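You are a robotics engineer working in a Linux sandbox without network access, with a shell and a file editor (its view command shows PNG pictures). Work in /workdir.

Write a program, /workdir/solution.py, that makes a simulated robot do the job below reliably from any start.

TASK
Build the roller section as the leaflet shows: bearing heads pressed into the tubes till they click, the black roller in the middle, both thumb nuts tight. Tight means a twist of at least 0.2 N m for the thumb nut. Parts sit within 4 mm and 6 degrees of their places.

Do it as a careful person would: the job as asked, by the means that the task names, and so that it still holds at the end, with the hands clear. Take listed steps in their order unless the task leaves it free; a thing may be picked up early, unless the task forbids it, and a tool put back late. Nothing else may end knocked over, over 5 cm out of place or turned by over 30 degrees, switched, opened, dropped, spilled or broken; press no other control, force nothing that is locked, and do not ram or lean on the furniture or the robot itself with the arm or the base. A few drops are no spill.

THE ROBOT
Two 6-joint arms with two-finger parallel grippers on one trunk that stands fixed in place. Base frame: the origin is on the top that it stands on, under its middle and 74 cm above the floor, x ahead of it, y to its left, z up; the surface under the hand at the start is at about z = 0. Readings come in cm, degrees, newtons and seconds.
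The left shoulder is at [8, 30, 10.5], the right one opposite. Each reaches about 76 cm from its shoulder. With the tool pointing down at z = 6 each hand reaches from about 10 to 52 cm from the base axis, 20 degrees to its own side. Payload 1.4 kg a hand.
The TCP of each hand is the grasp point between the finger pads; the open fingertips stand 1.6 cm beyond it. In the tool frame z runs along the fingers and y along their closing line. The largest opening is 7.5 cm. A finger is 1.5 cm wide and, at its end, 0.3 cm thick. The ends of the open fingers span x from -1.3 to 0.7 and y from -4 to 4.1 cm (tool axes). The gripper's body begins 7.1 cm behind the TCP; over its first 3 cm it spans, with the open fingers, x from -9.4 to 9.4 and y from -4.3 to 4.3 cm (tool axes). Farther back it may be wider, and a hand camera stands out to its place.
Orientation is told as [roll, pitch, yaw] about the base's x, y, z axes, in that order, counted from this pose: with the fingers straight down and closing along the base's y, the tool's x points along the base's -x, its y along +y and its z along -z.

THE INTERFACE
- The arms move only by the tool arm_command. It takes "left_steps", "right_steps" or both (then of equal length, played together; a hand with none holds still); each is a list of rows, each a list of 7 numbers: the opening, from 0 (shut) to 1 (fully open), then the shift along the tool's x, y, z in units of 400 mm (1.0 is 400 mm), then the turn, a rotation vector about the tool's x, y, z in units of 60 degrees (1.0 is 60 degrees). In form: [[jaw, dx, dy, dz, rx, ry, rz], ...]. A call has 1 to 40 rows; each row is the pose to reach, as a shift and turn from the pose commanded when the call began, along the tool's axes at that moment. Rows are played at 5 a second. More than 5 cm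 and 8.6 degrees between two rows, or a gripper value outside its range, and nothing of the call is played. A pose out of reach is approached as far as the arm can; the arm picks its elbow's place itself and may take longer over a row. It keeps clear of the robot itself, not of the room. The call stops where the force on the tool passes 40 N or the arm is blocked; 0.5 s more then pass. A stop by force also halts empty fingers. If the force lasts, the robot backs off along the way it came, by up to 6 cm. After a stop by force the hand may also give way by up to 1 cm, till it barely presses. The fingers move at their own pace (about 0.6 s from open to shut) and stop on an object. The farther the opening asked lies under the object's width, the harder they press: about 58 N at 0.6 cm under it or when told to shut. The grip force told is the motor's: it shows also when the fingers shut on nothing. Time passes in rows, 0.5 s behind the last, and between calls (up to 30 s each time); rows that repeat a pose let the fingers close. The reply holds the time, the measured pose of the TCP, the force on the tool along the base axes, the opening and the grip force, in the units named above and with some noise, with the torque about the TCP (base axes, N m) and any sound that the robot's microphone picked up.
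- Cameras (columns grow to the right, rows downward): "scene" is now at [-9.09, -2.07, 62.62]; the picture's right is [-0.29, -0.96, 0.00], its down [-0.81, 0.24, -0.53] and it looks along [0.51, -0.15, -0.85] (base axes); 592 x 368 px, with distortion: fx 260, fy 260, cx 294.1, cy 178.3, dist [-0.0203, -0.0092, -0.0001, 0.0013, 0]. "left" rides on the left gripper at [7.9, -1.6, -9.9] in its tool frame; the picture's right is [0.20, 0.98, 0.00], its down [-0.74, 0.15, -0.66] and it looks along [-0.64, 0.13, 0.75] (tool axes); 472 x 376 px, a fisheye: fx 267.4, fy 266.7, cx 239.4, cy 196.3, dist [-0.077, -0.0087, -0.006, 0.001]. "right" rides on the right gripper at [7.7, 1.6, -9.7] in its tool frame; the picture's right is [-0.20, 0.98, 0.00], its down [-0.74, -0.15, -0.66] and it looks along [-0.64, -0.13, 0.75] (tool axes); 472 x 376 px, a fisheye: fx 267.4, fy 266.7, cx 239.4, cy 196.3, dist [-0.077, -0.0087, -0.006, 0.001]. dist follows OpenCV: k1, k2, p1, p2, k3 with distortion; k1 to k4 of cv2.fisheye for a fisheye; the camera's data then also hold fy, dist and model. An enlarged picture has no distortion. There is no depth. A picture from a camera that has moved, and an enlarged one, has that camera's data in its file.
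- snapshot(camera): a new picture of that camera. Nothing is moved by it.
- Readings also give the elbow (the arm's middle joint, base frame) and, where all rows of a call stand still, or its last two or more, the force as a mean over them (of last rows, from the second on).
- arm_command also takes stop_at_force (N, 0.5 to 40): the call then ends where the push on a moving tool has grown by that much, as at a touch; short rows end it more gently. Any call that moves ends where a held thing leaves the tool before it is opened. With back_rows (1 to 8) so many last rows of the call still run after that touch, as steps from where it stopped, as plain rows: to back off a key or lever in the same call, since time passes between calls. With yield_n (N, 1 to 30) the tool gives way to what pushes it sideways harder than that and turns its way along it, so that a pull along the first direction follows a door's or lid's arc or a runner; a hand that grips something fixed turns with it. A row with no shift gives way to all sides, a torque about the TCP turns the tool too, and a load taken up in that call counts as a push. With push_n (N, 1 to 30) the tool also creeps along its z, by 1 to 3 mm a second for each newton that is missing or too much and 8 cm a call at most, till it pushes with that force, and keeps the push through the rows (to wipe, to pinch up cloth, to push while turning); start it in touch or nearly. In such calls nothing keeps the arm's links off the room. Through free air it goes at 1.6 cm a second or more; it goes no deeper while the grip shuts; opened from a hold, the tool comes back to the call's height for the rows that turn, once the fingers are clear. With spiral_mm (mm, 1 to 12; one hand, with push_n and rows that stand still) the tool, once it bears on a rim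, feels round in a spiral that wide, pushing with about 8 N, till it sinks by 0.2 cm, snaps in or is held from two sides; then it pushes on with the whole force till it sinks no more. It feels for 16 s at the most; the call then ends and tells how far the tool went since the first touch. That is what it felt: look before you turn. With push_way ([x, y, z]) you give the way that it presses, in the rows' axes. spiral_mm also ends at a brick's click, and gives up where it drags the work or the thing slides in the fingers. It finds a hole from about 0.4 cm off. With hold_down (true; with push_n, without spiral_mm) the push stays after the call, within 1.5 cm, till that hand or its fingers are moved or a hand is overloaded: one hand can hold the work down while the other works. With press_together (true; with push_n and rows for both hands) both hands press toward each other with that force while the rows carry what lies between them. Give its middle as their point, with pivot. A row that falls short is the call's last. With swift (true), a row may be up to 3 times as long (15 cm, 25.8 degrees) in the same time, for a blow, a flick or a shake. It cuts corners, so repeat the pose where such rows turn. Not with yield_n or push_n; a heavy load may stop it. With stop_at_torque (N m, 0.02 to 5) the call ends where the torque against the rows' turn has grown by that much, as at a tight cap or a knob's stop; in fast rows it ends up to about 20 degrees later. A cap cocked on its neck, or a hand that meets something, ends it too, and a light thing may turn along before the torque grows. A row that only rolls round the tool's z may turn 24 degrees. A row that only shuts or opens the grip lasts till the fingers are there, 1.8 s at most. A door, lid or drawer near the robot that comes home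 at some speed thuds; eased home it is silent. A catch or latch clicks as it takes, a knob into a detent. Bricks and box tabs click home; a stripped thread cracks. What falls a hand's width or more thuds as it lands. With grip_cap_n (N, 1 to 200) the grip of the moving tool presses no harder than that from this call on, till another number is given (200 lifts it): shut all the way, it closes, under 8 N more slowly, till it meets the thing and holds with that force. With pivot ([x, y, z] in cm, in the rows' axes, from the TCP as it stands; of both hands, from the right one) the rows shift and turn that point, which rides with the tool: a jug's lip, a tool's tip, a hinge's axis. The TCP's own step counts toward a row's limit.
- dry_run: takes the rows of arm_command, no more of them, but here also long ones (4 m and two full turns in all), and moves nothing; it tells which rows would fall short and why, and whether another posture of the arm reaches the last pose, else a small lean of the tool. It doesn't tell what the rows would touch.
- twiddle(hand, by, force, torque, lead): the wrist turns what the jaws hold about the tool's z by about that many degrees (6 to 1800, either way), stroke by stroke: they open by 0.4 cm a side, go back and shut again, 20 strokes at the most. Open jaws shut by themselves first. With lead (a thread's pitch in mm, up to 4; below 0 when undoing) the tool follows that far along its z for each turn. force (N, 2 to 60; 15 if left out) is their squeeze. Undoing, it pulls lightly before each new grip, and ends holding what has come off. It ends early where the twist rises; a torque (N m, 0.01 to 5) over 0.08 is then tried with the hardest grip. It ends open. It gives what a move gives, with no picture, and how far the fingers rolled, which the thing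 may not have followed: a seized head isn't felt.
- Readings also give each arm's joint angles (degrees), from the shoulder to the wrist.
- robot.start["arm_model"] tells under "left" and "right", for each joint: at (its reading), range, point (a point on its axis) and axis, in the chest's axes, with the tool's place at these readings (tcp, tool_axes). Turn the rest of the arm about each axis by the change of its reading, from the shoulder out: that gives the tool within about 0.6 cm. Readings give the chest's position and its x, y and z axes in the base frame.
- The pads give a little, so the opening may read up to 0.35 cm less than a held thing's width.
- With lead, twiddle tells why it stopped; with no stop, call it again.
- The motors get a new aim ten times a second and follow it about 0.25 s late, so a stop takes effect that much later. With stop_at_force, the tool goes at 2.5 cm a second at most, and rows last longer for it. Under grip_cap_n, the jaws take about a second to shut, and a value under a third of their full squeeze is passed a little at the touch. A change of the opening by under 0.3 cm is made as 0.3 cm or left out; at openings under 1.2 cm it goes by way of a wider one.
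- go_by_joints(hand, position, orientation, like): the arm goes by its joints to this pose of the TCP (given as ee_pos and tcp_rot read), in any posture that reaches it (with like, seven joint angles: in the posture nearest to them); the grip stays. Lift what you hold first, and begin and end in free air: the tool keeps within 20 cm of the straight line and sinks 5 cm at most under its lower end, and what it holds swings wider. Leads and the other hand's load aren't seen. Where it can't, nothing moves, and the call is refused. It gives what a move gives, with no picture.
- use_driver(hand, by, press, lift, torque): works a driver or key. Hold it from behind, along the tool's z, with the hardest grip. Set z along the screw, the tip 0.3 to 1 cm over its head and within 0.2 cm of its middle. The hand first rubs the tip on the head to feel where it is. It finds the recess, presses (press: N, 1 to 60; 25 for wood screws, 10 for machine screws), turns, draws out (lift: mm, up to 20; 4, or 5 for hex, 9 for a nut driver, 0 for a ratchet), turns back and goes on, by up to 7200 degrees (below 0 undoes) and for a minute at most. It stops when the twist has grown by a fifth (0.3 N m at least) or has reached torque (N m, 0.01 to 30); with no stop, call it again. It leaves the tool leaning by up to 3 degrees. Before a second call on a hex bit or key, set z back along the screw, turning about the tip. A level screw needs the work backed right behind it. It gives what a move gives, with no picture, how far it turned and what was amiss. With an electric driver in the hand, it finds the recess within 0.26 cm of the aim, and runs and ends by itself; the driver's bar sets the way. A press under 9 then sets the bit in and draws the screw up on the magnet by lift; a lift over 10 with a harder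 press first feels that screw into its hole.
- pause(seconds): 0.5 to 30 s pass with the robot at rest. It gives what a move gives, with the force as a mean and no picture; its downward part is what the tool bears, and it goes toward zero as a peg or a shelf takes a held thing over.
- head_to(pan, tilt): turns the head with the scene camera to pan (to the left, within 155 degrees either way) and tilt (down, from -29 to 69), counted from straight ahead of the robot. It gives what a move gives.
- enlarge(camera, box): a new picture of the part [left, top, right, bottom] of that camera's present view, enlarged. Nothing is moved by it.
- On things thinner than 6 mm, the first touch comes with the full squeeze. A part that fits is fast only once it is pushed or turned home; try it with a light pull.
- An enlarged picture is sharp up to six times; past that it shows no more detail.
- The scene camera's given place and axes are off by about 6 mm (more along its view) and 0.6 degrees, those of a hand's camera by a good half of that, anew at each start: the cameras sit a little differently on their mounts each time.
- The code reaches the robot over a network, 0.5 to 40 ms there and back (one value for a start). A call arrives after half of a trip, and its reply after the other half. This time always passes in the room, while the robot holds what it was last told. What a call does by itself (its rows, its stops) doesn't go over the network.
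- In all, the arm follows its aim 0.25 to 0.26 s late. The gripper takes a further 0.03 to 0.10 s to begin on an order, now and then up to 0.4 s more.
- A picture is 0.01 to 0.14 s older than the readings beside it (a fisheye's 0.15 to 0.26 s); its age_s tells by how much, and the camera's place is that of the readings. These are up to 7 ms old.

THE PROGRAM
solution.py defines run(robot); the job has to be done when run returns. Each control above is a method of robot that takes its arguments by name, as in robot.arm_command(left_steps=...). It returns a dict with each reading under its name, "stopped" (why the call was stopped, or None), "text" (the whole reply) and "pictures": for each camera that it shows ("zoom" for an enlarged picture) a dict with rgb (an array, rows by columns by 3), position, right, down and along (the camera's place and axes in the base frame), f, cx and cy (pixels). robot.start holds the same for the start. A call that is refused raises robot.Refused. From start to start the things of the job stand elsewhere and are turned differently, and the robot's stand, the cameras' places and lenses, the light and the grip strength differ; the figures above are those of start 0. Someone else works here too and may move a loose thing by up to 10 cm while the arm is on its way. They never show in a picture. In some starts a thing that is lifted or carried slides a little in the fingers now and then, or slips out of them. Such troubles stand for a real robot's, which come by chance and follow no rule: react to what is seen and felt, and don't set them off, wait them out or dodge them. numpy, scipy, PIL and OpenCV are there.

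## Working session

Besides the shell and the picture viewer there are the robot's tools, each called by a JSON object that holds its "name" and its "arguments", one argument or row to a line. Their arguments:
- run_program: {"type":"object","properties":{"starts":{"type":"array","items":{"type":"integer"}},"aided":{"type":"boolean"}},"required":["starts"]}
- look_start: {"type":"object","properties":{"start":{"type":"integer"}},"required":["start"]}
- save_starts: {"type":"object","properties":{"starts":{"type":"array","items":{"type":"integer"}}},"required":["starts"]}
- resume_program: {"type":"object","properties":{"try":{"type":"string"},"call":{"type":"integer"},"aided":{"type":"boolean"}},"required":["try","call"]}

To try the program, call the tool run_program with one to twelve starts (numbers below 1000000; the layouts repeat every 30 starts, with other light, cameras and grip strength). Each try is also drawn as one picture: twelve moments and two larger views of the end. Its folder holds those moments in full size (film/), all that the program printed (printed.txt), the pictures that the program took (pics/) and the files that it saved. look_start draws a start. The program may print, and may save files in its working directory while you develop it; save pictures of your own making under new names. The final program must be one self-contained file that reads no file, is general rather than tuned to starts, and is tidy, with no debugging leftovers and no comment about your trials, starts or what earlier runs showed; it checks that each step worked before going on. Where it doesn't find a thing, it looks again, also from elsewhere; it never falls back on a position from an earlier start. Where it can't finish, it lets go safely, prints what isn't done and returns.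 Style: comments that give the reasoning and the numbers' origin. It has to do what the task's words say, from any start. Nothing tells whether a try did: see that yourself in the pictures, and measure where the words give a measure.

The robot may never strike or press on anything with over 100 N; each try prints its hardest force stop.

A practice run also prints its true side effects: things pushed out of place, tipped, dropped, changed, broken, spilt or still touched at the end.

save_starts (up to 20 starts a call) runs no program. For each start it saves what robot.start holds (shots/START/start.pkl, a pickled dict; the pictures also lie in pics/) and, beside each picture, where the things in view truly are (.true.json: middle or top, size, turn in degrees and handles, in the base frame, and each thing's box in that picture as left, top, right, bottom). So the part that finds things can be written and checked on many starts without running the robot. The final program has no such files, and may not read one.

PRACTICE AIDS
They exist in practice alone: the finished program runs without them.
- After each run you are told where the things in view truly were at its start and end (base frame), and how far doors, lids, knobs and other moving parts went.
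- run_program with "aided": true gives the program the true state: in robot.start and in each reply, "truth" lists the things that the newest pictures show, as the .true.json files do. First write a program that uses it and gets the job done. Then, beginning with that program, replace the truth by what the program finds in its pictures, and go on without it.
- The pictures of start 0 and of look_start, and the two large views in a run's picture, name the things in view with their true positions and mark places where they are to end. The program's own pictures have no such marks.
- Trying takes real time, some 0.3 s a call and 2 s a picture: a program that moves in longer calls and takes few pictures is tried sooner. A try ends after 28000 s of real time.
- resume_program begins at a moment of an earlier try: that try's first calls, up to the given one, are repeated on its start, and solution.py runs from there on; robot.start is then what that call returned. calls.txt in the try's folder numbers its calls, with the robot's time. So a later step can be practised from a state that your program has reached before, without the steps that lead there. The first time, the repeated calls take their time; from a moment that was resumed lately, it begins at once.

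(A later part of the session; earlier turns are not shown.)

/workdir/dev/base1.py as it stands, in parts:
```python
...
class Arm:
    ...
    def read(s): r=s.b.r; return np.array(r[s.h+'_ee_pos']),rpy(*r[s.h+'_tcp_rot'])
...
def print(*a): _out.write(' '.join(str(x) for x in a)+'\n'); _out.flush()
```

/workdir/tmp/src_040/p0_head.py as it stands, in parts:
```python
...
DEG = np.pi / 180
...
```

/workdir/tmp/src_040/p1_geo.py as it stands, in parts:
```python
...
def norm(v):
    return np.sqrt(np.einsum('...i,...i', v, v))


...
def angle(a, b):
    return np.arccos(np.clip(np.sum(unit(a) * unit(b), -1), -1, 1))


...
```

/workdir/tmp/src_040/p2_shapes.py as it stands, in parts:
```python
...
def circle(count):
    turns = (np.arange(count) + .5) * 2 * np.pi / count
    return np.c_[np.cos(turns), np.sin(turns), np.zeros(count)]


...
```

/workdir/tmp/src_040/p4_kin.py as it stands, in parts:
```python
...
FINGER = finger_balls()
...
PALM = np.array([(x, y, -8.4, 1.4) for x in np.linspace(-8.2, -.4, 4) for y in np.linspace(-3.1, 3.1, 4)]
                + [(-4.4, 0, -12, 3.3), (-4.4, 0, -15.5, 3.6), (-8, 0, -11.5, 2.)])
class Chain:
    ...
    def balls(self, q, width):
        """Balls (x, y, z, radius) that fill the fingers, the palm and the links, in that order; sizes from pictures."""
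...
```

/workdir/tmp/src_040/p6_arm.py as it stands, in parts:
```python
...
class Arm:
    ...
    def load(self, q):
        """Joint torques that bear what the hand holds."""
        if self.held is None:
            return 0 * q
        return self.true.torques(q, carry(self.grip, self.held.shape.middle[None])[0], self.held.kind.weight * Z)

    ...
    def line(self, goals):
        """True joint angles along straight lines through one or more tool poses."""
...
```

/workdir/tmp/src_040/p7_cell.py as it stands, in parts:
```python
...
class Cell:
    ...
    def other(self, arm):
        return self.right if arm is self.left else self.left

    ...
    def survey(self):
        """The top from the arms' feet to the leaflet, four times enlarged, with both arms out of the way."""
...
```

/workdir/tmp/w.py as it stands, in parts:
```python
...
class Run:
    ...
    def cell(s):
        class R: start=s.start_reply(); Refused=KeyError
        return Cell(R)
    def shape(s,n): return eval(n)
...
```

```bash
cd /workdir; cat src/p4*.py src/p5b*.py; cat dev/x14.py; cat tmp/t7.py
```

```text
# ---------------------------------------------------------------- an arm's geometry

JOINTS = [0, 1, 3, 4, 5, 6]     # the third of the seven readings is no joint
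STRETCHED = np.array([0, 0, 90, 0, 90, 0]) * DEG    # readings with the upper arm upright and all else level
AXES = np.array([Z, Y, Y, Y, Z, X])
LEVEL_TOOL = spin(Y, 90 * DEG)
OPEN = 7.5      # the gripper's largest opening


def finger_balls():
    """Balls (x, y, z, radius) that fill one finger, y counted from its pad.

    It is a wedge that widens toward -x, from a tip 0.3 thick and 1.6 beyond the TCP to the gripper's body.
    """
    balls = []
    for z in (1.44, .9, .3, -.3, -1., -1.7, -2.6, -3.6, -4.7, -5.8, -6.8):
        radius = np.interp(z, (-6.8, -1.6, 1.4), (1.35, .33, .16))
        back = np.interp(z, (-6.8, -3.8, -1.6, 0, 1.4), (-9.4, -4.6, -2.3, -1.2, -.65))
        count = int(np.ceil((.7 - back) / max(2 * radius, .55)))
        balls += [(x, radius, z, radius) for x in np.linspace(back + radius, .7 - radius, count)]
    return np.array(balls)


FINGER = finger_balls()
# The body begins 7.1 behind the TCP and spans x to -9.4 and y to 4.3 either way; the motor sits behind it.
PALM = np.array([(x, y, -8.4, 1.4) for x in np.linspace(-8.2, -.4, 4) for y in np.linspace(-3.1, 3.1, 4)]
                + [(-4.4, 0, -12, 3.3), (-4.4, 0, -15.5, 3.6), (-8, 0, -11.5, 2.)])


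class Chain:
    """Closed-form kinematics of an arm: a waist, three parallel hinges, a side swing and a roll."""

    def __init__(self, start, hand):
        model = start['arm_model'][hand]
        points = np.vstack([np.array(model['point'])[JOINTS], model['tcp']]) + start['chest position']
        axes = unit(np.array(model['axis'])[JOINTS])
        for i, change in enumerate(STRETCHED - np.array(model['at'])[JOINTS] * DEG):
            turn = spin(axes[i], change)
            points[i + 1:] = carry(turn, points[i + 1:] - points[i]) + points[i]
            axes[i + 1:] = carry(turn, axes[i + 1:])
        # The arms mirror each other, so some joints count the other way.
        self.signs = np.sign(np.sum(axes * AXES, 1))
        self.limits = np.sort((np.array(model['range'])[JOINTS] * DEG - STRETCHED[:, None]) * self.signs[:, None])
        self.foot = pose(points[0] * (X + Y))
        wrist = np.array([points[4, 0], points[0, 1], points[3, 2]])
        self.links = np.diff([self.foot[:3, 3], *points[1:4], wrist, points[6]], axis=0) * (X + Z)
        # The elbow is kept from straightening; there a pose no longer tells the joints' angles.
        self.limits[2, 0] = 10 * DEG - angle(*self.links[1:3])
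        tool = self.tool_reading(start, hand)
        self.mount = inverse(tool) @ camera_pose(start['pictures'][hand])
        eye = self.mount[:3, 3]
        self.stalk = np.array([(*(eye - 1.2 * self.mount[:3, 2]), 1.7)]
                              + [(*p, .9) for p in between(eye - 2 * Z, (-2, 0, -13), 2.)])

    @staticmethod
    def tool_reading(reply, hand):
        T = pose(reply[hand + '_ee_pos'])
        T[:3, :3] = Rotation.from_euler('xyz', reply[hand + '_tcp_rot'], degrees=True).as_matrix() * (-1, 1, -1)
        return T

    def frames(self, q):
        """The frames behind the six joints, and the tool's."""
        T, out = self.foot, []
        for i, (link, axis) in enumerate(zip([0 * Z, *self.links[:4], 0 * Z], AXES)):
            T = T @ pose(link, np.multiply.outer(q[..., i], axis))
            out.append(T)
        return out + [T @ pose(self.links[4]) @ LEVEL_TOOL]

    def forward(self, q):
        return self.frames(q)[-1]

    def backward(self, T):
        """Joint angles for tool poses, elbow up. Out of reach the elbow is straight, and so beyond its limit."""
        T = inverse(self.foot) @ T
        R = T[..., :3, :3] @ LEVEL_TOOL[:3, :3].T
        wrist = T[..., :3, 3] - R @ self.links[4]
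        waist = np.arctan2(wrist[..., 1], wrist[..., 0])
        M = spin(Z, -waist)[..., :3, :3] @ R
        pitch = np.arctan2(-M[..., 2, 0], M[..., 0, 0])
        # In the arm's plane, as complex numbers x - iz, a turn about y is a multiplication.
        shoulder, upper, fore, last = self.links[:4] @ (1, 0, -1j)
        goal = norm(wrist[..., :2]) - 1j * wrist[..., 2] - last * np.exp(1j * pitch) - shoulder
        cosine = (abs(goal) ** 2 - abs(upper) ** 2 - abs(fore) ** 2) / (2 * abs(upper * fore))
        elbow = np.arccos(np.clip(cosine, -1, 1)) - np.angle(fore / upper)
        lean = np.angle(goal * np.conj(upper + fore * np.exp(1j * elbow)))
        return np.stack([waist, lean, elbow, pitch - lean - elbow, np.arcsin(np.clip(M[..., 1, 0], -1, 1)),
                         np.arctan2(-M[..., 1, 2], M[..., 1, 1])], -1)

    def slack(self, q):
        """The angle left to the nearest joint limit; negative beyond one."""
        return np.minimum(q - self.limits[:, 0], self.limits[:, 1] - q).min(-1)

    def torques(self, q, point, force, twist=0 * Z):
        """Joint torques (N m) that make the hand exert a twist (N m), and a force at a point of the tool frame."""
        frames = self.frames(q)
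        at = carry(frames[6], np.array([point], float))[..., 0, :]
        return np.stack([np.sum(T[..., :3, :3] @ axis * (np.cross((at - T[..., :3, 3]) / 100, force) + twist), -1)
                         for T, axis in zip(frames, AXES)], -1)

    def hand_balls(self, width):
        finger = FINGER + (0, width / 2, 0, 0)
        return np.vstack([finger, finger * (1, -1, 1, 1), PALM, self.stalk])

    def balls(self, q, width):
        """Balls (x, y, z, radius) that fill the fingers, the palm and the links, in that order; sizes from pictures."""
        frames = self.frames(q)
        parts = [(frames[6], self.hand_balls(width)),
                 (frames[3], np.array([(0, 0, 0, 4.3), (4, 0, 1, 4), (7.4, 0, 4, 3.8), (7.4, 0, 7, 3.8)])),
                 (frames[2], np.array([(0, 0, 0, 5)] + [(x, 0, 5.5, 4.2) for x in range(3, 23, 4)])),
                 (frames[1], np.array([(0, 0, z, 4.8) for z in range(20, -4, -4)]))]
        return np.concatenate([np.concatenate([carry(T, b[:, :3]), np.broadcast_to(b[:, 3:], q.shape[:-1] + (len(b), 1))], -1)
                               for T, b in parts], -2)


# ---------------------------------------------------------------- the loose parts and how to hold them

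ANY_TURN = spin(Z, np.arange(0, 360, 15) * DEG)


class Grasps:
    """Tool poses in a thing's frame, with the thing's width there and how poor a hold each gives."""

    def __init__(self, poses, widths, costs):
        self.poses, self.widths, self.costs = np.array(poses), np.array(widths), np.array(costs)

    def only(self, keep):
        return Grasps(self.poses[keep], self.widths[keep], self.costs[keep])


def grasps_on(shape, seats, tilts):
    """Grasps across the z axis at seats (z, width, roll, cost), where no other step of the shape is in the way.

    Tilt 0 comes from +z; a positive tilt lowers the camera's side. A narrow thing may be held nearer to the
    fingertips, which are 1.6 cm beyond the TCP; these have to pass the axis of a round one.
    """
    rows, depths = [], np.array([0, .35, .7, 1, 1.3] + [1.6, 2] * (not shape.round.any()))
    for z, width, roll, cost in seats:
        finger = FINGER + (0, width / 2 + .03, 0, 0)
        balls = np.vstack([finger, finger * (1, -1, 1, 1), PALM + (0, 0, 0, .5)])
        for tilt in tilts:
            poses = spin(Z, roll * DEG) @ pose(z * Z, (180 - tilt) * DEG * Y) @ pose(np.outer(-depths, Z))
            free = (shape.distance(carry(poses @ pose(.25 * Z), balls[:, :3])) > balls[:, 3]).all(1)
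            rows += [(poses[i], width, cost + .8 * depths[i] ** 2) for i in np.flatnonzero(free)[:1 if width > 4.8 else None]]
    return Grasps(*zip(*rows))


class Kind:
    """A sort of loose part: its weight, the ways it may lie, its turns onto itself about z, and its grasps.

    `rests` are the ways in which it may be put down on the bare top, each with a cost if it could roll.
    """

    def __init__(self, name, shape, weight, ways, rests, seats, tilts, turns=ANY_TURN):
        self.name, self.weight, self.ways, self.rests, self.turns = name, weight, ways, rests, turns
        self.grasps = grasps_on(shape, seats, tilts)
        self.doubt = spread((.7, .7, .6), 3 if shape.size > 10 else 11)     # of a match in the survey


ALL_ROUND = np.arange(-170, 181, 10)
ACROSS = ALL_ROUND[np.abs(np.abs(ALL_ROUND) - 90) <= 40]
FLIPS = spin(X, np.array([0, np.pi]))
# Weights (N) are estimates from the parts' sizes and materials. The tilts are those of a part that stands, lies
# on its side or leans on a rim; the seats are its steps, and along a long part the farther out the poorer.
HEAD_WEIGHT = .3
KINDS = {
    HEAD: Kind('bearing head', HEAD, HEAD_WEIGHT, attitudes((0, 35, 77, 132, 180), 30),
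               [([pose()], 0), (attitudes((77,), 90), 8)],
               [(1.75, 2 * AXLE_RADIUS, 0, 0), (FLANGE / 2, 5, 0, 1), (-.8, 4.48, 0, 1)], ALL_ROUND),
    NUT: Kind('thumb nut', NUT, .1, attitudes(range(0, 181, 30), 30),
              [([pose()], 0), (attitudes((90,), 90), 8)], [(1.25, 2 * NUT_RADIUS, 0, 0)], ALL_ROUND),
    GUIDE: Kind('side guide', GUIDE, 1., attitudes((90,), 3, 180, (0, 90)), [(attitudes((90,), 45, 180), 0)],
                [(z, width, roll, (z / 5) ** 2) for z in (-6, -3.75, -2, 0, 2, 3.75, 6)
                 for width, roll in ((1.8, 0), (2.4, 90))], ACROSS, spin(Z, np.array([0, np.pi])))}
for name, shapes, weight in (('steel tube', STEEL, 2.9), ('black tube', BLACK, 1.5)):
    for heads, shape in enumerate(shapes):
        KINDS[shape] = Kind(name, shape, weight + heads * HEAD_WEIGHT, attitudes((90, 0), 5, 360 if heads == 1 else 180),
                            [(attitudes((90,), 90), 6)],
                            [(z, 2 * TUBE_RADIUS, 0, (z / 3.5) ** 2) for z in np.arange(-4.5, 5, 1.5)], ACROSS)


def run(robot):
    import pickle,time
    c=Job(robot); rng=np.random.default_rng(1); out=[]; t0=time.time()
    for a in c.arms: a.park()
    def rows(a,Ts,opening):
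        steps=inverse(a.read.forward(a.aim))@Ts
        return np.c_[np.full(len(Ts),opening/OPEN),steps[:,:3,3]/40,rotvec(steps[:,:3,:3])/(60*DEG)].tolist()
    for a,count in((c.left,330),(c.right,130)):
        home=np.array([-45*a.side,0,10,60,0,0])*DEG; a.travel(home); n=0
        while n<count:
            kind=rng.choice(['mast','other','own'],p=(.45,.4,.15))
            foot=(a if kind=='own' else c.other(a)).read.foot[:3,3]
            goal=np.r_[rng.uniform(0,4),rng.uniform(-4,4),rng.choice([2.5,2.5,2.5,6,10,16])] if kind=='mast' else foot+np.r_[rng.uniform(0,4),rng.uniform(-3,12)*-np.sign(foot[1]),rng.choice([2.5,2.5,2.5,6])]
            az=rng.uniform(-80,80)*DEG; el=rng.choice([0,0,0,60])*DEG; d=np.array([np.cos(az)*np.cos(el),np.sin(az)*np.cos(el),np.sin(el)])
            R=spin(Z,rng.uniform(-np.pi,np.pi))@spin(Y,(180-rng.uniform(0,75))*DEG)@spin(Z,rng.choice([0,np.pi]))
            line=shifted(R,goal+np.outer(np.linspace(17,0,18),d)); q=a.read.backward(line); w=rng.choice([0,2.5,6.5])
            if a.read.slack(q[:15]).min()<2*DEG or a.room(q[:1],c.fixtures+c.body(c.other(a)),w,far=4)[0]<.5: continue
            if a.room(q[:1],c.fixtures+c.body(c.other(a)),w,far=4,top=False)[0]<3.5: continue
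            line=line[:int((a.read.slack(q)>DEG).cumprod().sum())]
            via=a.read.forward(np.linspace(a.aim,q[0],4)[1:-1]); Ts=np.vstack([via,line[:1],line[-1:]])
            try: text=robot.dry_run(**{a.hand+'_steps':rows(a,Ts,w)})['text']
            except robot.Refused as e: text='REFUSED '+str(e)
            out.append((a.hand,kind,w,line[0],line[-1],text,c.other(a).motors,a.width())); n+=1
            if n==count//2: a.jaws(1.)
        a.jaws(OPEN); a.park()
    pickle.dump(out,open('probe.pkl','wb')); print(time.time()-t0); print('\n'.join(o[5][:400] for o in out[:3]))
exec(open('/workdir/tmp/w.py').read())
import collections
P=pickle.load(open('/workdir/runs/041_start143/probe.pkl','rb')); R=Run('041_start143'); c=R.cell()
print(collections.Counter(re.sub(r'[-\d.]+','#',o[5])[:130] for o in P).most_common(12))
D=[]
for hand,kind,w,T0,T1,text,qo,wid in P:
    m=re.search(r'fall short: row 4 \(row 4: the arm would meet (.*?); short by ([\d.]+) cm and ([\d.]+)',text)
    if not m: continue
    a=getattr(c,hand); d=unit(T0[:3,3]-T1[:3,3]); T=shifted(T1,float(m[2])*d); q=a.read.backward(T)
    D.append(dict(hand=hand,kind=kind,w=w,wid=wid,T=T,q=q,what=m[1],d=d,qo=qo,short=float(m[2]),deg=float(m[3])))
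pickle.dump(D,open('/workdir/tmp/guard.pkl','wb')); print(len(D),collections.Counter((x['kind'],x['what']) for x in D))
nf=2*len(FINGER); npalm=len(PALM)
for x in [x for x in D if x['kind']=='mast'][:70]:
    a=getattr(c,x['hand']); B=a.read.balls(x['q'],7.5); r=norm(B[:,:2])-B[:,3]; ns=len(a.read.stalk)
    parts=np.split(np.arange(len(B)),np.cumsum([nf,npalm,ns,4]))
    print(x['hand'][0],x['w'],round(x['wid']),x['T'][:3,3].round(1),'r %.1f'%norm(x['T'][:2,3]),'tilt %.0f'%(angle(x['T'][:3,2],-Z)/DEG),[f'{r[p].min():.1f}@{B[p][r[p].argmin(),2]:.0f}' for p in parts],x['deg'])
```

```bash
cd /workdir; cat > tmp/t8.py <<'E'
exec(open('/workdir/tmp/w.py').read())
D=pickle.load(open('/workdir/tmp/guard.pkl','rb')); R=Run('041_start143'); c=R.cell()
import collections
print(collections.Counter((x['kind'],x['what']) for x in D))
nf=2*len(FINGER); npalm=len(PALM)
for kind in ('own','other'):
  n=0
  for x in [x for x in D if x['kind']==kind]:
    a=getattr(c,x['hand']); B=a.read.balls(x['q'],x['wid']); ns=len(a.read.stalk)
    foot=(a if kind=='own' else c.other(a)).read.foot[:3,3]
    P=(B[:,:3]-foot)*(1,-np.sign(foot[1]),1)
    d=np.abs(P-(0,0,0))-(4.5,11,1); dist=norm(np.maximum(d,0))+np.minimum(d.max(1),0)-B[:,3]
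    parts=np.split(np.arange(len(B)),np.cumsum([nf,npalm,ns,4]))[:4]
    i=dist[:nf].argmin()
    n+=1
    if n<40: print(kind,x['hand'][0],x['what'][4:9],round(x['wid']),'tilt %.0f'%(angle(x['T'][:3,2],-Z)/DEG),'finger',P[i].round(1),[f'{dist[p].min():.1f}' for p in parts])
print(c.left.read.foot[:3,3],c.right.read.foot[:3,3])
E
OMP_NUM_THREADS=1 python tmp/t8.py
```

```text
Counter({(np.str_('mast'), "the robot's body"): 239, (np.str_('own'), "the robot's body"): 128, (np.str_('other'), "the robot's body"): 64, (np.str_('other'), 'the other arm'): 4})
own l robot 8 tilt 24 finger [8.4 0.4 4.5] ['5.1', '10.2', '17.9', '17.8']
own l robot 8 tilt 2 finger [6.  6.7 1.1] ['1.4', '8.8', '11.2', '16.6']
own l robot 8 tilt 21 finger [6.3 3.2 4.5] ['3.7', '10.8', '16.8', '17.9']
own l robot 8 tilt 27 finger [4.7 6.8 1.2] ['0.1', '8.5', '13.7', '16.8']
own l robot 8 tilt 39 finger [ 5.9 -1.3  1.7] ['1.4', '9.1', '14.3', '16.7']
own l robot 8 tilt 45 finger [4.8 5.5 4.6] ['3.5', '8.7', '15.4', '15.4']
own l robot 8 tilt 12 finger [ 8.8 -7.3  1.5] ['4.1', '8.2', '14.0', '17.1']
own l robot 8 tilt 5 finger [ 5.3 10.5  4.5] ['3.5', '12.0', '17.5', '19.7']
own l robot 8 tilt 1 finger [ 3.  10.7  4.6] ['3.4', '12.0', '14.7', '19.9']
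own l robot 8 tilt 43 finger [ 2.7 -9.8  1.1] ['-0.0', '7.2', '12.6', '14.4']
own l robot 8 tilt 40 finger [ 5.4 -5.3  2.6] ['0.5', '2.5', '11.6', '8.9']
own l robot 8 tilt 5 finger [6.6 8.3 1. ] ['1.9', '8.9', '12.8', '17.4']
own l robot 8 tilt 12 finger [ 4.6 -6.1  1.2] ['0.1', '8.7', '12.3', '16.6']
own l robot 8 tilt 43 finger [4.2 7.4 1.1] ['-0.1', '8.2', '13.6', '15.7']
own l robot 8 tilt 24 finger [8.2 1.  1.4] ['3.5', '10.6', '13.7', '19.4']
own l robot 8 tilt 22 finger [6.6 7.5 4.5] ['3.9', '11.5', '10.5', '19.4']
own l robot 8 tilt 34 finger [6.1 3.6 1.6] ['1.6', '8.0', '14.1', '15.1']
own l robot 8 tilt 11 finger [ 7.2 -1.4  1.2] ['2.6', '9.6', '12.3', '18.6']
own l robot 8 tilt 59 finger [8.  1.6 3.3] ['3.1', '5.6', '13.5', '12.4']
own l robot 8 tilt 41 finger [ 4.6 -3.5  1.1] ['-0.1', '8.3', '13.8', '16.4']
own l robot 8 tilt 1 finger [ 7.  -5.   1.1] ['2.4', '9.0', '13.2', '16.6']
own l robot 8 tilt 40 finger [4.2 9.9 4.6] ['3.4', '10.5', '16.1', '17.4']
own l robot 8 tilt 27 finger [5.5 8.3 1.5] ['0.9', '9.4', '13.5', '17.5']
own l robot 8 tilt 21 finger [ 6.7 -4.1  1.4] ['2.1', '6.0', '13.3', '13.3']
own l robot 8 tilt 34 finger [6.8 9.4 2. ] ['2.3', '7.3', '4.7', '15.5']
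own l robot 8 tilt 12 finger [ 2.  11.9  4.6] ['3.5', '11.8', '15.9', '18.6']
own l robot 8 tilt 5 finger [ 4.4 -8.4  1. ] ['-0.1', '8.5', '10.0', '16.0']
own l robot 8 tilt 12 finger [  6.9 -11.8   1.2] ['2.4', '9.7', '12.5', '18.6']
own l robot 8 tilt 37 finger [4.8 3.8 3.1] ['0.7', '2.0', '11.4', '8.5']
own l robot 8 tilt 2 finger [ 8.2 -1.9  1. ] ['3.6', '9.6', '10.6', '19.0']
own l robot 8 tilt 14 finger [ 8.3 -2.4  4.7] ['5.2', '13.5', '16.1', '21.8']
own l robot 8 tilt 41 finger [4.7 6.4 1.1] ['0.0', '7.0', '13.0', '14.3']
own l robot 8 tilt 21 finger [ 6.9 -2.4  1.3] ['2.3', '10.0', '13.2', '19.0']
own l robot 8 tilt 12 finger [ 2.3 11.8  1.2] ['0.7', '9.0', '12.4', '17.1']
own l robot 8 tilt 14 finger [ 4.7 10.6  1.2] ['0.1', '8.6', '11.4', '16.7']
own l robot 8 tilt 12 finger [ 5.6 11.4  1.2] ['1.0', '9.0', '14.4', '16.6']
own l robot 8 tilt 15 finger [ 3.5 12.8  2.5] ['2.1', '7.4', '13.5', '15.3']
own l robot 8 tilt 28 finger [8.9 0.  4.5] ['5.5', '12.2', '10.7', '20.5']
own l robot 8 tilt 9 finger [7.6 7.6 3.2] ['3.6', '7.6', '14.2', '15.1']
other l robot 8 tilt 62 finger [4.9 9.  4.8] ['3.7', '10.8', '13.4', '17.7']
other l robot 8 tilt 26 finger [ 2.5 12.5  1.4] ['1.4', '9.3', '14.3', '16.6']
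other l robot 8 tilt 33 finger [ 1.6 11.8  1. ] ['0.6', '7.1', '12.9', '13.0']
other l robot 8 tilt 39 finger [ 1.9 11.1  1.1] ['-0.0', '7.1', '12.4', '14.2']
other l robot 8 tilt 35 finger [5.6 6.5 1.3] ['1.0', '7.7', '10.4', '17.2']
other l robot 8 tilt 36 finger [4.9 8.9 1.6] ['0.6', '8.7', '13.5', '17.2']
other l robot 8 tilt 30 finger [6.9 9.1 2.5] ['2.6', '7.6', '7.6', '15.7']
other l robot 8 tilt 16 finger [5.9 6.6 1.5] ['1.3', '8.3', '8.1', '15.1']
other l other 8 tilt 14 finger [ 1.1 11.2  1.2] ['0.1', '8.1', '12.6', '14.6']
other l robot 8 tilt 54 finger [ 4.3 10.   4.7] ['3.6', '10.8', '13.8', '19.1']
other l robot 8 tilt 22 finger [ 3.1 10.7  1. ] ['-0.2', '8.0', '13.2', '15.1']
other l robot 8 tilt 24 finger [5.8 8.4 4.5] ['3.5', '12.0', '15.9', '18.7']
other l robot 8 tilt 63 finger [4.8 5.3 5.4] ['4.2', '8.2', '14.0', '14.8']
other l robot 8 tilt 54 finger [5.3 5.4 4.7] ['3.6', '9.1', '8.7', '18.4']
other l robot 8 tilt 38 finger [ 3.4 11.3  1.3] ['0.3', '8.9', '13.6', '16.7']
other l robot 8 tilt 50 finger [6.  8.  1.9] ['1.5', '6.4', '9.3', '15.6']
other l robot 8 tilt 18 finger [ 4.9 10.5  1. ] ['0.3', '8.4', '12.9', '16.6']
other l robot 8 tilt 58 finger [ 3.2 10.8  4.8] ['3.6', '10.5', '12.5', '19.3']
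other l robot 8 tilt 47 finger [5.4 7.7 1.1] ['0.8', '7.5', '11.2', '16.9']
other l robot 8 tilt 34 finger [6.7 3.1 2. ] ['2.2', '7.4', '6.0', '16.6']
other l robot 8 tilt 22 finger [ 2.5 12.7  1.4] ['1.5', '9.1', '14.0', '16.4']
other l robot 8 tilt 49 finger [ 0.3 11.8  1.5] ['0.8', '7.4', '11.4', '15.5']
other l robot 8 tilt 36 finger [ 5.  10.4  1. ] ['0.3', '8.4', '13.0', '17.0']
other l robot 8 tilt 38 finger [7.4 4.1 2.5] ['3.0', '7.0', '5.2', '16.0']
other l robot 8 tilt 17 finger [ 4.5 11.1  1. ] ['-0.0', '8.5', '13.1', '16.4']
other l robot 8 tilt 54 finger [5.2 8.8 4.7] ['3.6', '11.0', '13.8', '18.3']
other l robot 8 tilt 33 finger [ 5.1 10.1  1.3] ['0.5', '8.5', '13.2', '17.2']
other l robot 1 tilt 42 finger [ 4.  11.1  4.6] ['3.4', '11.4', '14.3', '18.7']
other l robot 1 tilt 47 finger [5.  9.2 1.1] ['0.3', '8.2', '12.6', '16.2']
other l robot 1 tilt 42 finger [7.6 5.9 3. ] ['3.4', '6.6', '5.2', '15.5']
other l robot 1 tilt 47 finger [5.3 3.9 1.1] ['0.7', '6.1', '7.0', '15.6']
other l robot 1 tilt 47 finger [5.4 8.  1.1] ['0.8', '6.8', '10.0', '15.6']
other l robot 1 tilt 44 finger [5.1 8.4 1.4] ['0.6', '7.6', '11.5', '16.2']
other l robot 1 tilt 14 finger [ 4.4 10.9  1.2] ['0.1', '8.4', '11.3', '15.7']
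other l robot 1 tilt 57 finger [3.8 9.4 5.9] ['4.7', '11.3', '12.5', '19.5']
other l robot 1 tilt 20 finger [5.4 9.4 1. ] ['0.7', '8.1', '11.4', '16.2']
other l robot 1 tilt 29 finger [4.4 9.2 4.5] ['3.3', '11.2', '13.2', '19.8']
other l robot 1 tilt 20 finger [ 4.7 11.   1.3] ['0.2', '8.6', '13.6', '16.2']
other l robot 1 tilt 41 finger [ 3.9 11.3  1.4] ['0.3', '8.8', '13.8', '16.5']
[ 5.98 30.01  0.  ] [  5.98 -29.99   0.  ]
```

```bash
cd /workdir; cat > tmp/t9.py <<'E'
exec(open('/workdir/tmp/w.py').read())
import matplotlib; matplotlib.use('Agg'); import matplotlib.pyplot as plt
D=pickle.load(open('/workdir/tmp/guard.pkl','rb')); R=Run('041_start143'); c=R.cell()
nf=2*len(FINGER); npalm=len(PALM)
P=[]
for x in D:
    a=getattr(c,x['hand']); B=a.read.balls(x['q'],x['wid']); P.append(B[:nf+npalm])
P=np.vstack(P); P[:,1]=np.abs(P[:,1])
fig,ax=plt.subplots(2,3,figsize=(18,12))
for A,(z0,z1) in zip(ax.ravel(),[(-5,1.5),(1.5,2.5),(2.5,3.5),(3.5,4.5),(4.5,6),(6,8)]):
    m=(P[:,2]-P[:,3]>z0)&(P[:,2]-P[:,3]<z1); A.scatter(P[m,0],P[m,1],s=2); A.set_title(f'z {z0}..{z1}'); A.set_xlim(-10,25); A.set_ylim(0,48); A.set_aspect(1); A.grid()
plt.tight_layout(); plt.savefig('tmp/g.png',dpi=70)
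E
OMP_NUM_THREADS=1 python tmp/t9.py
```

```text
Traceback (most recent call last):
  File "/workdir/tmp/t9.py", line 2, in <module>
    import matplotlib; matplotlib.use('Agg'); import matplotlib.pyplot as plt
    ^^^^^^^^^^^^^^^^^
ModuleNotFoundError: No module named 'matplotlib'
```

```bash
cd /workdir; cat > tmp/t9.py <<'E'
exec(open('/workdir/tmp/w.py').read())
D=pickle.load(open('/workdir/tmp/guard.pkl','rb')); R=Run('041_start143'); c=R.cell()
nf=2*len(FINGER); npalm=len(PALM)
P=[]
for x in D:
    a=getattr(c,x['hand']); B=a.read.balls(x['q'],x['wid']); P.append(B[:nf+npalm])
P=np.vstack(P); P[:,1]=np.abs(P[:,1])
S=10; ims=[]
for z0,z1 in [(-5,1.5),(1.5,2.5),(2.5,3.5),(3.5,4.5),(4.5,6),(6,8),(8,10),(10,13)]:
    im=np.full((48*S,35*S,3),255,np.uint8)
    for g in range(0,50,5): cv2.line(im,(0,g*S),(35*S,g*S),(200,200,200)); cv2.line(im,(g*S,0),(g*S,48*S),(200,200,200))
    m=(P[:,2]-P[:,3]>z0)&(P[:,2]-P[:,3]<z1)
    for p in P[m]: cv2.circle(im,(int((p[0]+10)*S),int(p[1]*S)),max(1,int(p[3]*S)),(200,0,0),1)
    cv2.line(im,(10*S,0),(10*S,48*S),(0,0,255)); cv2.rectangle(im,(int(11.5*S),19*S),(int(20.5*S),41*S),(0,160,0)); cv2.putText(im,f'z {z0}..{z1}',(5,470),0,.6,(0,0,0)); ims.append(im)
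cv2.imwrite('tmp/g.png',np.vstack([np.hstack(ims[:4]),np.hstack(ims[4:])]))
E
OMP_NUM_THREADS=1 python tmp/t9.py
```

```text
(no output)
```

View /workdir/tmp/g.png

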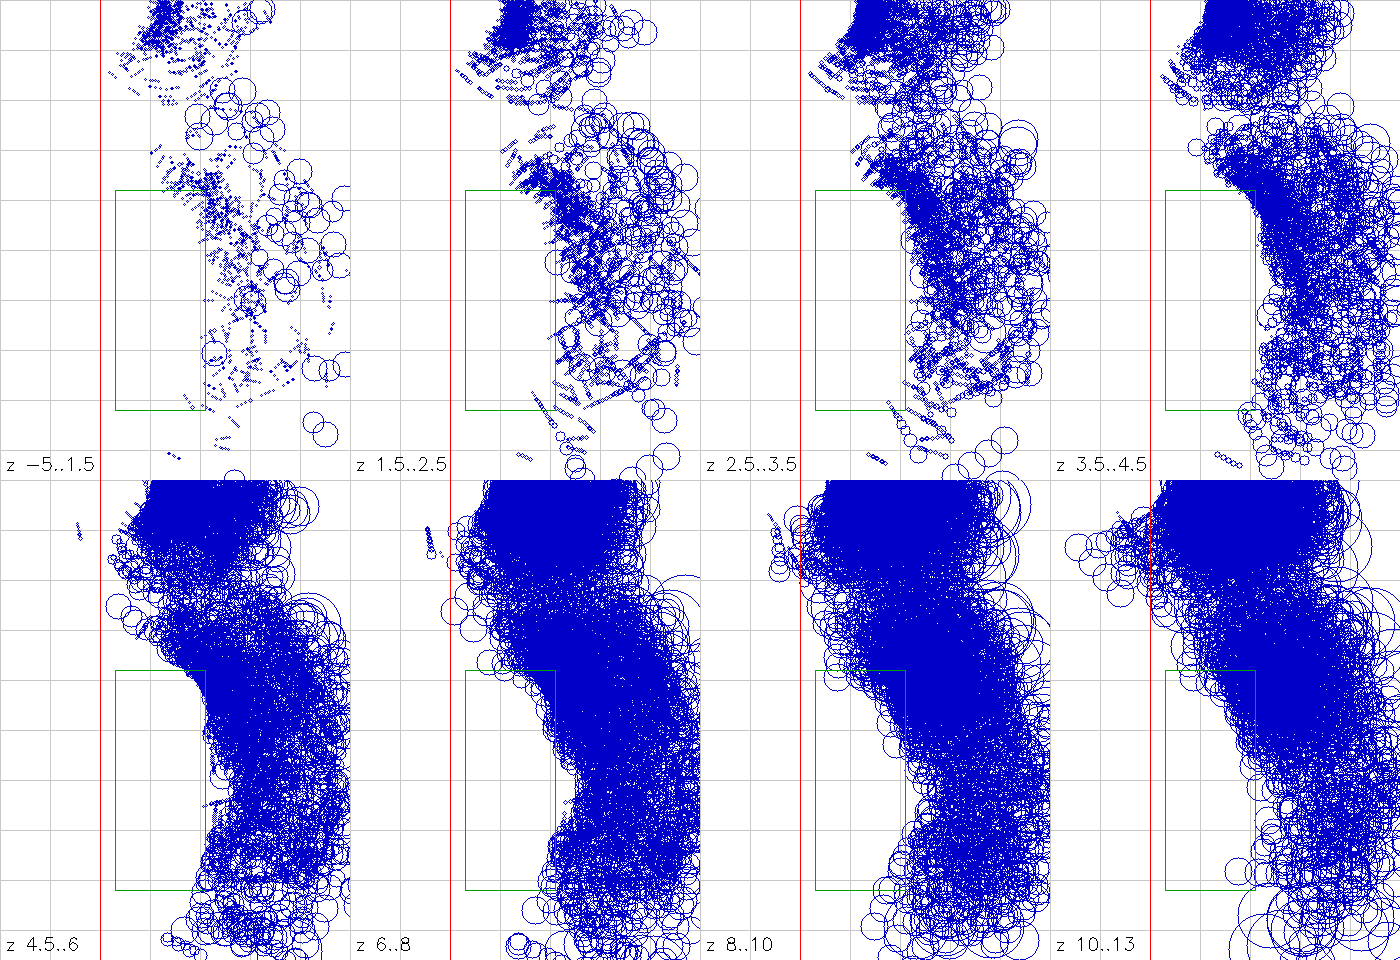

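```bash
cd /workdir/runs/040_start134; grep -n "SETBACK\|CHECKPOINT\|pick \|hover\|  > \|took" out.txt | cut -c1-220 | tail -42; ls *.pkl; cat ../../dev/x12.py; cat ../../dev/dbg.py
```

```text
142:[229|396] pick right steel tube [38.69 10.28  3.65] 0.90 1.24 [0. 0. 0.] [-0.87  0.   -0.5 ]
148:[238|418]   took steel tube 4.90 5.00 [-0.04 -0.02 -0.03]
150:[241|423] hover right steel tube 1.22 [ 26.05 -20.     4.1 ] [-1.    0.09  0.  ] [ 0.49 -0.04 -0.87]
170:[267|464] CHECKPOINT done 1
186:[280|469] pick right bearing head [ 39.33 -38.19   3.09] 0.80 3.32 [-0.34  0.    2.69] [ 0.34  0.   -0.94]
190:[286|488]   took bearing head 0.86 1.00 [ 0.06  0.01 -0.11]
192:[289|492] pick left black tube [30.73  9.75  3.74] 0.78 2.72 [0.  0.  1.5] [-0.94  0.   -0.34]
196:[295|506]   took black tube 4.93 5.00 [-0.02  0.11 -0.06]
198:[298|510] hover left black tube 2.53 [14.   1.   6.5] [0. 0. 1.] [-0.66 -0.67 -0.33]
199:[299|514]   > arm_command stopped in row 10 (left hand): the held thing left the tool; the commanded pose is now the measured one
200:[300|515] SETBACK the left arm stopped: stopped in row 10 (left hand): the held thing left the tool; the commanded pose is now the measured one
212:[319|528] pick left black tube [6.85 4.91 2.55] 4.65 3.18 [0. 0. 3.] [-0.94  0.   -0.34]
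215:[324|549]   > arm_command left hand out of reach, approached as far as the arm can: row 5 (row 5: the arm would meet the robot's body; short by 0.4 cm and 0.0 degrees)
216:[325|550] SETBACK the left arm stopped: fell short
228:[346|567] pick left black tube [6.92 4.82 2.51] 4.89 4.35 [ 0.  0. -3.] [-0.98  0.    0.17]
230:[350|584]   > arm_command left hand out of reach, approached as far as the arm can: row 3 (row 3: the arm would meet the robot's body; short by 0.5 cm and 0.0 degrees)
231:[351|585] SETBACK the left arm stopped: fell short
243:[372|603] pick left black tube [6.86 4.96 2.52] 9.43 3.96 [ 0.  0. -3.] [-0.98  0.    0.17]
245:[376|620]   > arm_command left hand out of reach, approached as far as the arm can: row 3 (row 3: the arm would meet the robot's body; short by 0.6 cm and 0.0 degrees)
246:[377|621] SETBACK the left arm stopped: fell short
247:[382|628]   > arm_command left hand out of reach, approached as far as the arm can: row 2 (row 2: the arm would meet the robot's body; short by 0.5 cm and 1.0 degrees)
259:[399|638] pick left black tube [6.87 4.98 2.52] 18.55 2.38 [ 0.  0. -3.] [-0.98  0.    0.17]
261:[403|656]   > arm_command left hand out of reach, approached as far as the arm can: row 3 (row 3: the arm would meet the robot's body; short by 0.7 cm and 0.0 degrees)
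262:[404|657] SETBACK the left arm stopped: fell short
274:[425|675] pick left black tube [6.89 4.95 2.48] 10.23 3.19 [0. 0. 3.] [-0.94  0.   -0.34]
277:[430|695]   > arm_command left hand out of reach, approached as far as the arm can: row 6 (row 6: the arm would meet the robot's body; short by 0.4 cm and 0.0 degrees)
278:[431|696] SETBACK the left arm stopped: fell short
290:[452|713] pick left black tube [6.9  4.83 2.52] 15.02 3.19 [0. 0. 3.] [-0.94  0.   -0.34]
293:[457|732]   > arm_command left hand out of reach, approached as far as the arm can: row 5 (row 5: the arm would meet the robot's body; short by 0.3 cm and 0.0 degrees)
294:[458|734] SETBACK the left arm stopped: fell short
295:[461|738]   > arm_command left hand out of reach, approached as far as the arm can: row 2 (row 2: the arm would meet the robot's body; short by 0.5 cm and 1.0 degrees)
307:[480|752] pick left black tube [6.9  4.83 2.49] 23.70 4.35 [ 0.  0. -3.] [-0.98  0.    0.17]
309:[484|770]   > arm_command left hand out of reach, approached as far as the arm can: row 3 (row 3: the arm would meet the robot's body; short by 0.5 cm and 0.0 degrees)
310:[485|771] SETBACK the left arm stopped: fell short
322:[506|788] pick left black tube [6.88 4.88 2.48] 25.19 3.57 [0. 0. 3.] [-0.94  0.   -0.34]
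325:[511|807]   > arm_command left hand out of reach, approached as far as the arm can: row 6 (row 6: the arm would meet the robot's body; short by 0.5 cm and 0.0 degrees)
326:[512|808] SETBACK the left arm stopped: fell short
327:[515|813]   > arm_command left hand out of reach, approached as far as the arm can: row 2 (row 2: the arm would meet the robot's body; short by 0.3 cm and 1.0 degrees)
339:[534|827] pick left black tube [6.94 4.82 2.51] 28.28 5.24 [ 0.  0. -3.] [-0.98  0.    0.17]
341:[538|844]   > arm_command left hand out of reach, approached as far as the arm can: row 3 (row 3: the arm would meet the robot's body; short by 0.6 cm and 0.0 degrees)
342:[539|845] SETBACK the left arm stopped: fell short
343:[544|854] hover right bearing head 25.00 [14.   7.   1.4] [0. 0. 1.] [ 0.09  0.33 -0.94]
ck139.pkl
ck221.pkl
ck267.pkl
ck55.pkl
ck92.pkl
dbg.pkl
def run(robot):
    c=restore(robot,RESUME); c.__class__=Job; c.right.opening=0; c.recover_aims(); c.heard=''
    c.lose(min(c.all_of(STEEL[0]),key=lambda t:t.T[0,3]))
    c.take_stock(); note([ (t.name,t.middle()) for t in c.things],len(c.missing))
    c.missing+=[NUT,HEAD,GUIDE,BLACK[0],STEEL[1],STEEL[2]]; c.take_stock()
# ---- development only
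import pickle as _pk, time as _tm, traceback as _tb
np.set_printoptions(precision=2,suppress=True,linewidth=220)
_out=open('out.txt','w'); _S={'t':0,'n':0,'truth':None,'p':0}; _LOG=[]; _VIEWS=[]; _FITS=[]
def note(*a):
    _out.write(f"[{_S['n']}|{_S['t']:.0f}] "+' '.join(f'{x:.2f}' if isinstance(x,(float,np.floating)) else str(x) for x in a)+'\n'); _out.flush()
class _Proxy:
    def __init__(s,robot): s._r=robot; s.start=robot.start; s.Refused=robot.Refused; _LOG.append(('start',{},_strip(robot.start))); _S['truth']=robot.start.get('truth')
    def __getattr__(s,name):
        def f(**k):
            _S['n']+=1
            try: r=getattr(s._r,name)(**k)
            except s.Refused as e:
                note('REFUSED',name,str(e)[:300]); _LOG.append((name,k,{'refused':str(e)})); raise
            _S['t']=r.get('time_s',_S['t']); _S['truth']=r.get('truth',_S['truth']); _LOG.append((name,k,_strip(r)))
            ex=[l for l in r['text'].split('\n') if l and not l.startswith(('left_','right_','time_s','chest','head pan')) and 'joints allow a turn' not in l]
            _S['p']+=len(r.get('pictures') or {})
            if name not in('snapshot','enlarge') and ex and not (len(ex)==1 and len(ex[0])<0): note('  >',name,' / '.join(ex)[:400])
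            return r
        return f
def _strip(r): return {k:({c:{a:(b.shape if a=='rgb' else b) for a,b in p.items()} for c,p in v.items()} if k=='pictures' else v) for k,v in r.items()}
_vi=View.__init__
def _vinit(s,picture,T,balls=np.zeros((0,4))):
    _vi(s,picture,T,balls); s.id=len(_VIEWS); p=dict(picture)
    if 'position' not in p: cv2.imwrite(f'survey{s.id}.png',p['rgb'][...,::-1]); p['rgb']=f'survey{s.id}.png'
    else: p['rgb']=_S['p']
    _VIEWS.append((p,T,balls.astype(np.float32)))
View.__init__=_vinit
for _k,_l in (('STEEL',STEEL),('BLACK',BLACK)):
    for _i,_s in enumerate(_l): _s.key=f'{_k}[{_i}]'
for _k in ('FRAME','HEAD','GUIDE','NUT','BOARD','BLOCK','STUD_END','LEAFLET','LEAFLET_FOOT'): globals()[_k].key=_k
def true_of(thing,T=None):
    m=carry(thing.T if T is None else T,thing.shape.middle[None])[0]; n={'steel tube':'steel','black tube':'rubber'}.get(thing.kind.name,thing.kind.name) if thing.kind else 'roller frame'
    c=[t for t in _S['truth'] or [] if n in t['name'] and 'centre' in t]
    return (min(c,key=lambda t:norm(np.array(t['centre'])-m)),m) if c else (None,m)
def true_error(thing,T=None):
    t,m=true_of(thing,T)
    return '' if t is None else f"err{(m-t['centre']).round(2)} t{t['tilt']}"
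class _P(_pk.Pickler):
    def persistent_id(s,o):
        if isinstance(o,Shape) and hasattr(o,'key'): return o.key
        if isinstance(o,_Proxy): return 'robot'
def checkpoint(job,label=''):
    r=job.reply; job.reply={k:v for k,v in r.items() if k!='pictures'}; note('CHECKPOINT',label)
    with open(f"ck{_S['n']}.pkl",'wb') as f: _P(f).dump(job)
    job.reply=r
def restore(robot,blob):
    import io,base64,zlib
    class U(_pk.Unpickler):
        def persistent_load(s,k): return robot if k=='robot' else eval(k)
        def find_class(s,m,n): return globals()[n] if isinstance(globals().get(n),type) and not m.startswith(('numpy','scipy')) else super().find_class(m,n)
    return U(io.BytesIO(zlib.decompress(base64.b64decode(blob)))).load()
import sys as _sys,types as _ty
_m=_sys.modules['_sol']=_ty.ModuleType('_sol')
for _k,_v in list(globals().items()):
    if isinstance(_v,type) and _v.__module__==globals().get('__name__','builtins'): _v.__module__='_sol'; setattr(_m,_k,_v)
def _name(shape):
    if isinstance(shape,Assembly): return f'ASM({len(shape.parts)-1})'
    return getattr(shape,'key',None) or next((k for k,v in globals().items() if v is shape),None)
_fit=fit
def fit(view,shape,guess,cov,others=(),search=True):
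    s=_fit(view,shape,guess,cov,others,search)
    if isinstance(_VIEWS[view.id][0]['rgb'],int): _FITS.append(dict(view=view.id,n=_S['n'],shape=_name(shape),guess=guess,cov=cov,others=[(_name(o.shape),o.T) for o in others],T=s.T,edges=s.edges,colour=2*(s.score-s.edges),count=s.count,search=search))
    return s
_EXTRA={'follow':[]}
_follow=Arm.follow
def _f(s,path,pace=1.,force=0*Z):
    w0=s.way.copy(); _follow(s,path,pace,force); q=s.q()
    _EXTRA['follow'].append(dict(n=_S['n'],hand=s.hand,q0=path[0],goal=path[-1],q=q,way=s.way.copy(),way0=w0,burden=s.burden(q),load=s.load(q),lag=s.aim-s.motors,trim=s.trim.copy(),pace=pace,force=force,sure=s.aim_sure,
        held=s.held.name if s.held else '',miss=gap(s.true.forward(q),s.true.forward(path[-1])),last=path[-1]-refined(path)[-4:][0],by=_sys._getframe(1).f_code.co_name))
Arm.follow=_f
RESUME=globals().get('RESUME')
_run=run
def run(robot):
    t=_tm.time()
    try: _run(_Proxy(robot))
    except BaseException: note(_tb.format_exc()); print(_tb.format_exc()[-600:])
    finally:
        note('real',_tm.time()-t,'cpu',_tm.process_time()); _pk.dump(dict(log=_LOG,views=_VIEWS,fits=_FITS,extra=_EXTRA),open('dbg.pkl','wb'))
```

```bash
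cd /workdir/runs/040_start173; grep -n "SETBACK\|CHECKPOINT\|pick \|hover\|  > \|took" out.txt | cut -c1-220 | tail -48; ls *.pkl
```

```text
241:[366|643] CHECKPOINT pressed
242:[366|643] hover left black tube 2.97 [20.68 13.95  3.78] [-0.01 -1.    0.01] [ 0.01  0.32 -0.95]
246:[375|663] pick left black tube [20.61 13.78  3.94] 0.19 0.45 [0. 0. 0.] [0.98 0.   0.17]
250:[381|672]   took black tube 4.94 5.00 [ 0.02  0.04 -0.01]
252:[384|676] hover left black tube 0.45 [28.04 -6.5   4.1 ] [-0.13 -0.99  0.  ] [-0.02 -0.17 -0.99]
283:[420|727] CHECKPOINT done 2
294:[433|734] pick left bearing head [ 16.42 -34.61   3.09] 2.96 5.80 [-1.    0.    2.59] [ 0.77  0.   -0.64]
295:[434|754]   > arm_command left hand out of reach, approached as far as the arm can: row 37 (row 37: the arm would meet the other arm; short by 1.1 cm and 2.0 degrees)
296:[435|755] SETBACK the left arm stopped: fell short
307:[457|776] pick right bearing head [ 16.42 -34.61   3.09] 3.12 6.01 [0.5  0.   2.62] [-0.5   0.   -0.87]
311:[463|797]   took bearing head 0.86 1.00 [-0.05  0.21  0.05]
313:[466|801] hover right bearing head 5.20 [12.  -3.   1.4] [0. 0. 1.] [-0.49  0.13 -0.86]
316:[474|819] pick right bearing head [11.99 -3.03  1.92] 0.80 3.63 [-0.34  0.    2.69] [ 0.34  0.   -0.94]
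320:[480|829]   took bearing head 0.87 1.00 [ 0.02 -0.09 -0.08]
322:[483|833] pick left steel tube [36.79 13.94  3.7 ] 1.82 2.17 [0. 0. 3.] [ 0.98  0.   -0.17]
327:[490|846]   took steel tube 4.92 5.00 [ 0.04  0.05 -0.03]
329:[493|850] hover left steel tube 1.57 [ 12.  -11.    6.5] [0. 0. 1.] [-0.   -0.98 -0.18]
334:[502|874] hover right bearing head 3.46 [ 11.92 -11.05  12.9 ] [-0.    0.01  1.  ] [ 0.09  0.31 -0.95]
346:[515|893]   > arm_command heard: snap
349:[522|909] CHECKPOINT pressed
351:[522|909] hover left steel tube 5.26 [36.79 13.94  3.7 ] [-0. -1.  0.] [-0.    0.14 -0.99]
354:[530|930] pick left bearing head [ 14.04 -23.09   2.67] 2.10 5.16 [-0.77  0.    2.39] [ 0.77  0.   -0.64]
357:[535|943]   > arm_command left hand out of reach, approached as far as the arm can: row 6 (row 6: the arm would meet the robot's body; short by 0.4 cm and 0.0 degrees)
358:[536|944] SETBACK the left arm stopped: fell short
369:[558|965] pick left bearing head [ 13.98 -23.04   2.75] 1.67 6.06 [0.64 0.   2.52] [-0.64  0.   -0.77]
374:[565|993]   took bearing head 0.00 1.00 [ 0.07 -0.01 -0.22]
375:[568|998] SETBACK the fingers missed the bearing head
387:[590|1019] pick left bearing head [ 12.79 -24.63   1.92] 4.82 5.75 [-0.77  0.    2.39] [ 0.77  0.   -0.64]
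389:[594|1044]   > arm_command left hand out of reach, approached as far as the arm can: row 2 (row 2: the arm would meet the robot's body; short by 0.4 cm and 0.0 degrees)
390:[595|1045] SETBACK the left arm stopped: fell short
401:[613|1060] pick left bearing head [ 12.9  -24.57   1.95] 6.70 5.99 [-0.5   0.    2.62] [ 0.5   0.   -0.87]
403:[617|1082]   > arm_command left hand out of reach, approached as far as the arm can: row 6 (row 6: the arm would meet the robot's body; short by 1.0 cm and 0.0 degrees)
404:[618|1084] SETBACK the left arm stopped: fell short
415:[640|1105] pick left bearing head [ 12.81 -24.65   1.93] 9.34 5.82 [-0.77  0.    2.39] [ 0.77  0.   -0.64]
417:[644|1128]   > arm_command left hand out of reach, approached as far as the arm can: row 3 (row 3: the arm would meet the robot's body; short by 0.6 cm and 0.0 degrees)
418:[645|1129] SETBACK the left arm stopped: fell short
429:[663|1144] pick left bearing head [ 12.88 -24.55   1.97] 9.82 6.16 [-0.5   0.    2.62] [ 0.5   0.   -0.87]
431:[667|1168]   > arm_command left hand out of reach, approached as far as the arm can: row 4 (row 4: the arm would meet the robot's body; short by 0.9 cm and 1.0 degrees)
432:[668|1169] SETBACK the left arm stopped: fell short
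443:[688|1188] pick right bearing head [ 12.82 -24.62   2.  ] 10.83 7.22 [0.77 0.   2.39] [-0.77  0.   -0.64]
450:[698|1215]   took bearing head 0.00 1.00 [0.48 0.08 1.07]
451:[701|1220] SETBACK the fingers missed the bearing head
462:[719|1230] pick left bearing head [ 12.95 -24.79   1.99] 13.37 5.87 [-0.77  0.    2.39] [ 0.77  0.   -0.64]
464:[724|1254]   > arm_command left hand out of reach, approached as far as the arm can: row 2 (row 2: the arm would meet the robot's body; short by 0.4 cm and 0.0 degrees)
465:[725|1255] SETBACK the left arm stopped: fell short
476:[743|1269] pick left bearing head [ 12.8  -24.04   2.03] 10.08 5.87 [0.5  0.   2.62] [-0.5   0.   -0.87]
479:[748|1294]   > arm_command left hand out of reach, approached as far as the arm can: row 6 (row 6: the arm would meet the robot's body; short by 0.5 cm and 0.0 degrees)
480:[749|1296] SETBACK the left arm stopped: fell short
ck136.pkl
ck191.pkl
ck250.pkl
ck309.pkl
ck366.pkl
ck420.pkl
ck522.pkl
ck55.pkl
ck92.pkl
dbg.pkl
```

```bash
cd /workdir/runs/040_start134; ls | head -40; cd /workdir; cat > tmp/v1.py <<'E'
import cv2,glob,numpy as np,re,sys
ims=[]
for r in ('040_start134','040_start173'):
    fs=sorted(glob.glob(f'/workdir/runs/{r}/survey*.png'),key=lambda f:int(re.findall(r'survey(\d+)',f)[0]))
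    im=cv2.imread(fs[-2]); print(im.shape); ims.append(cv2.resize(im,(1400,int(1400*im.shape[0]/im.shape[1]))))
cv2.imwrite('/workdir/tmp/g.png',np.vstack(ims))
E
python tmp/v1.py
```

```text
calls.txt
ck139.pkl
ck221.pkl
ck267.pkl
ck55.pkl
ck92.pkl
dbg.pkl
film
film.png
out.txt
pics
printed.txt
solution.py
survey0.png
survey18.png
survey29.png
survey47.png
survey52.png
survey54.png
survey56.png
survey58.png
survey60.png
survey62.png
survey64.png
survey66.png
survey68.png
survey71.png
survey9.png
(1136, 2399, 3)
(955, 2028, 3)
```

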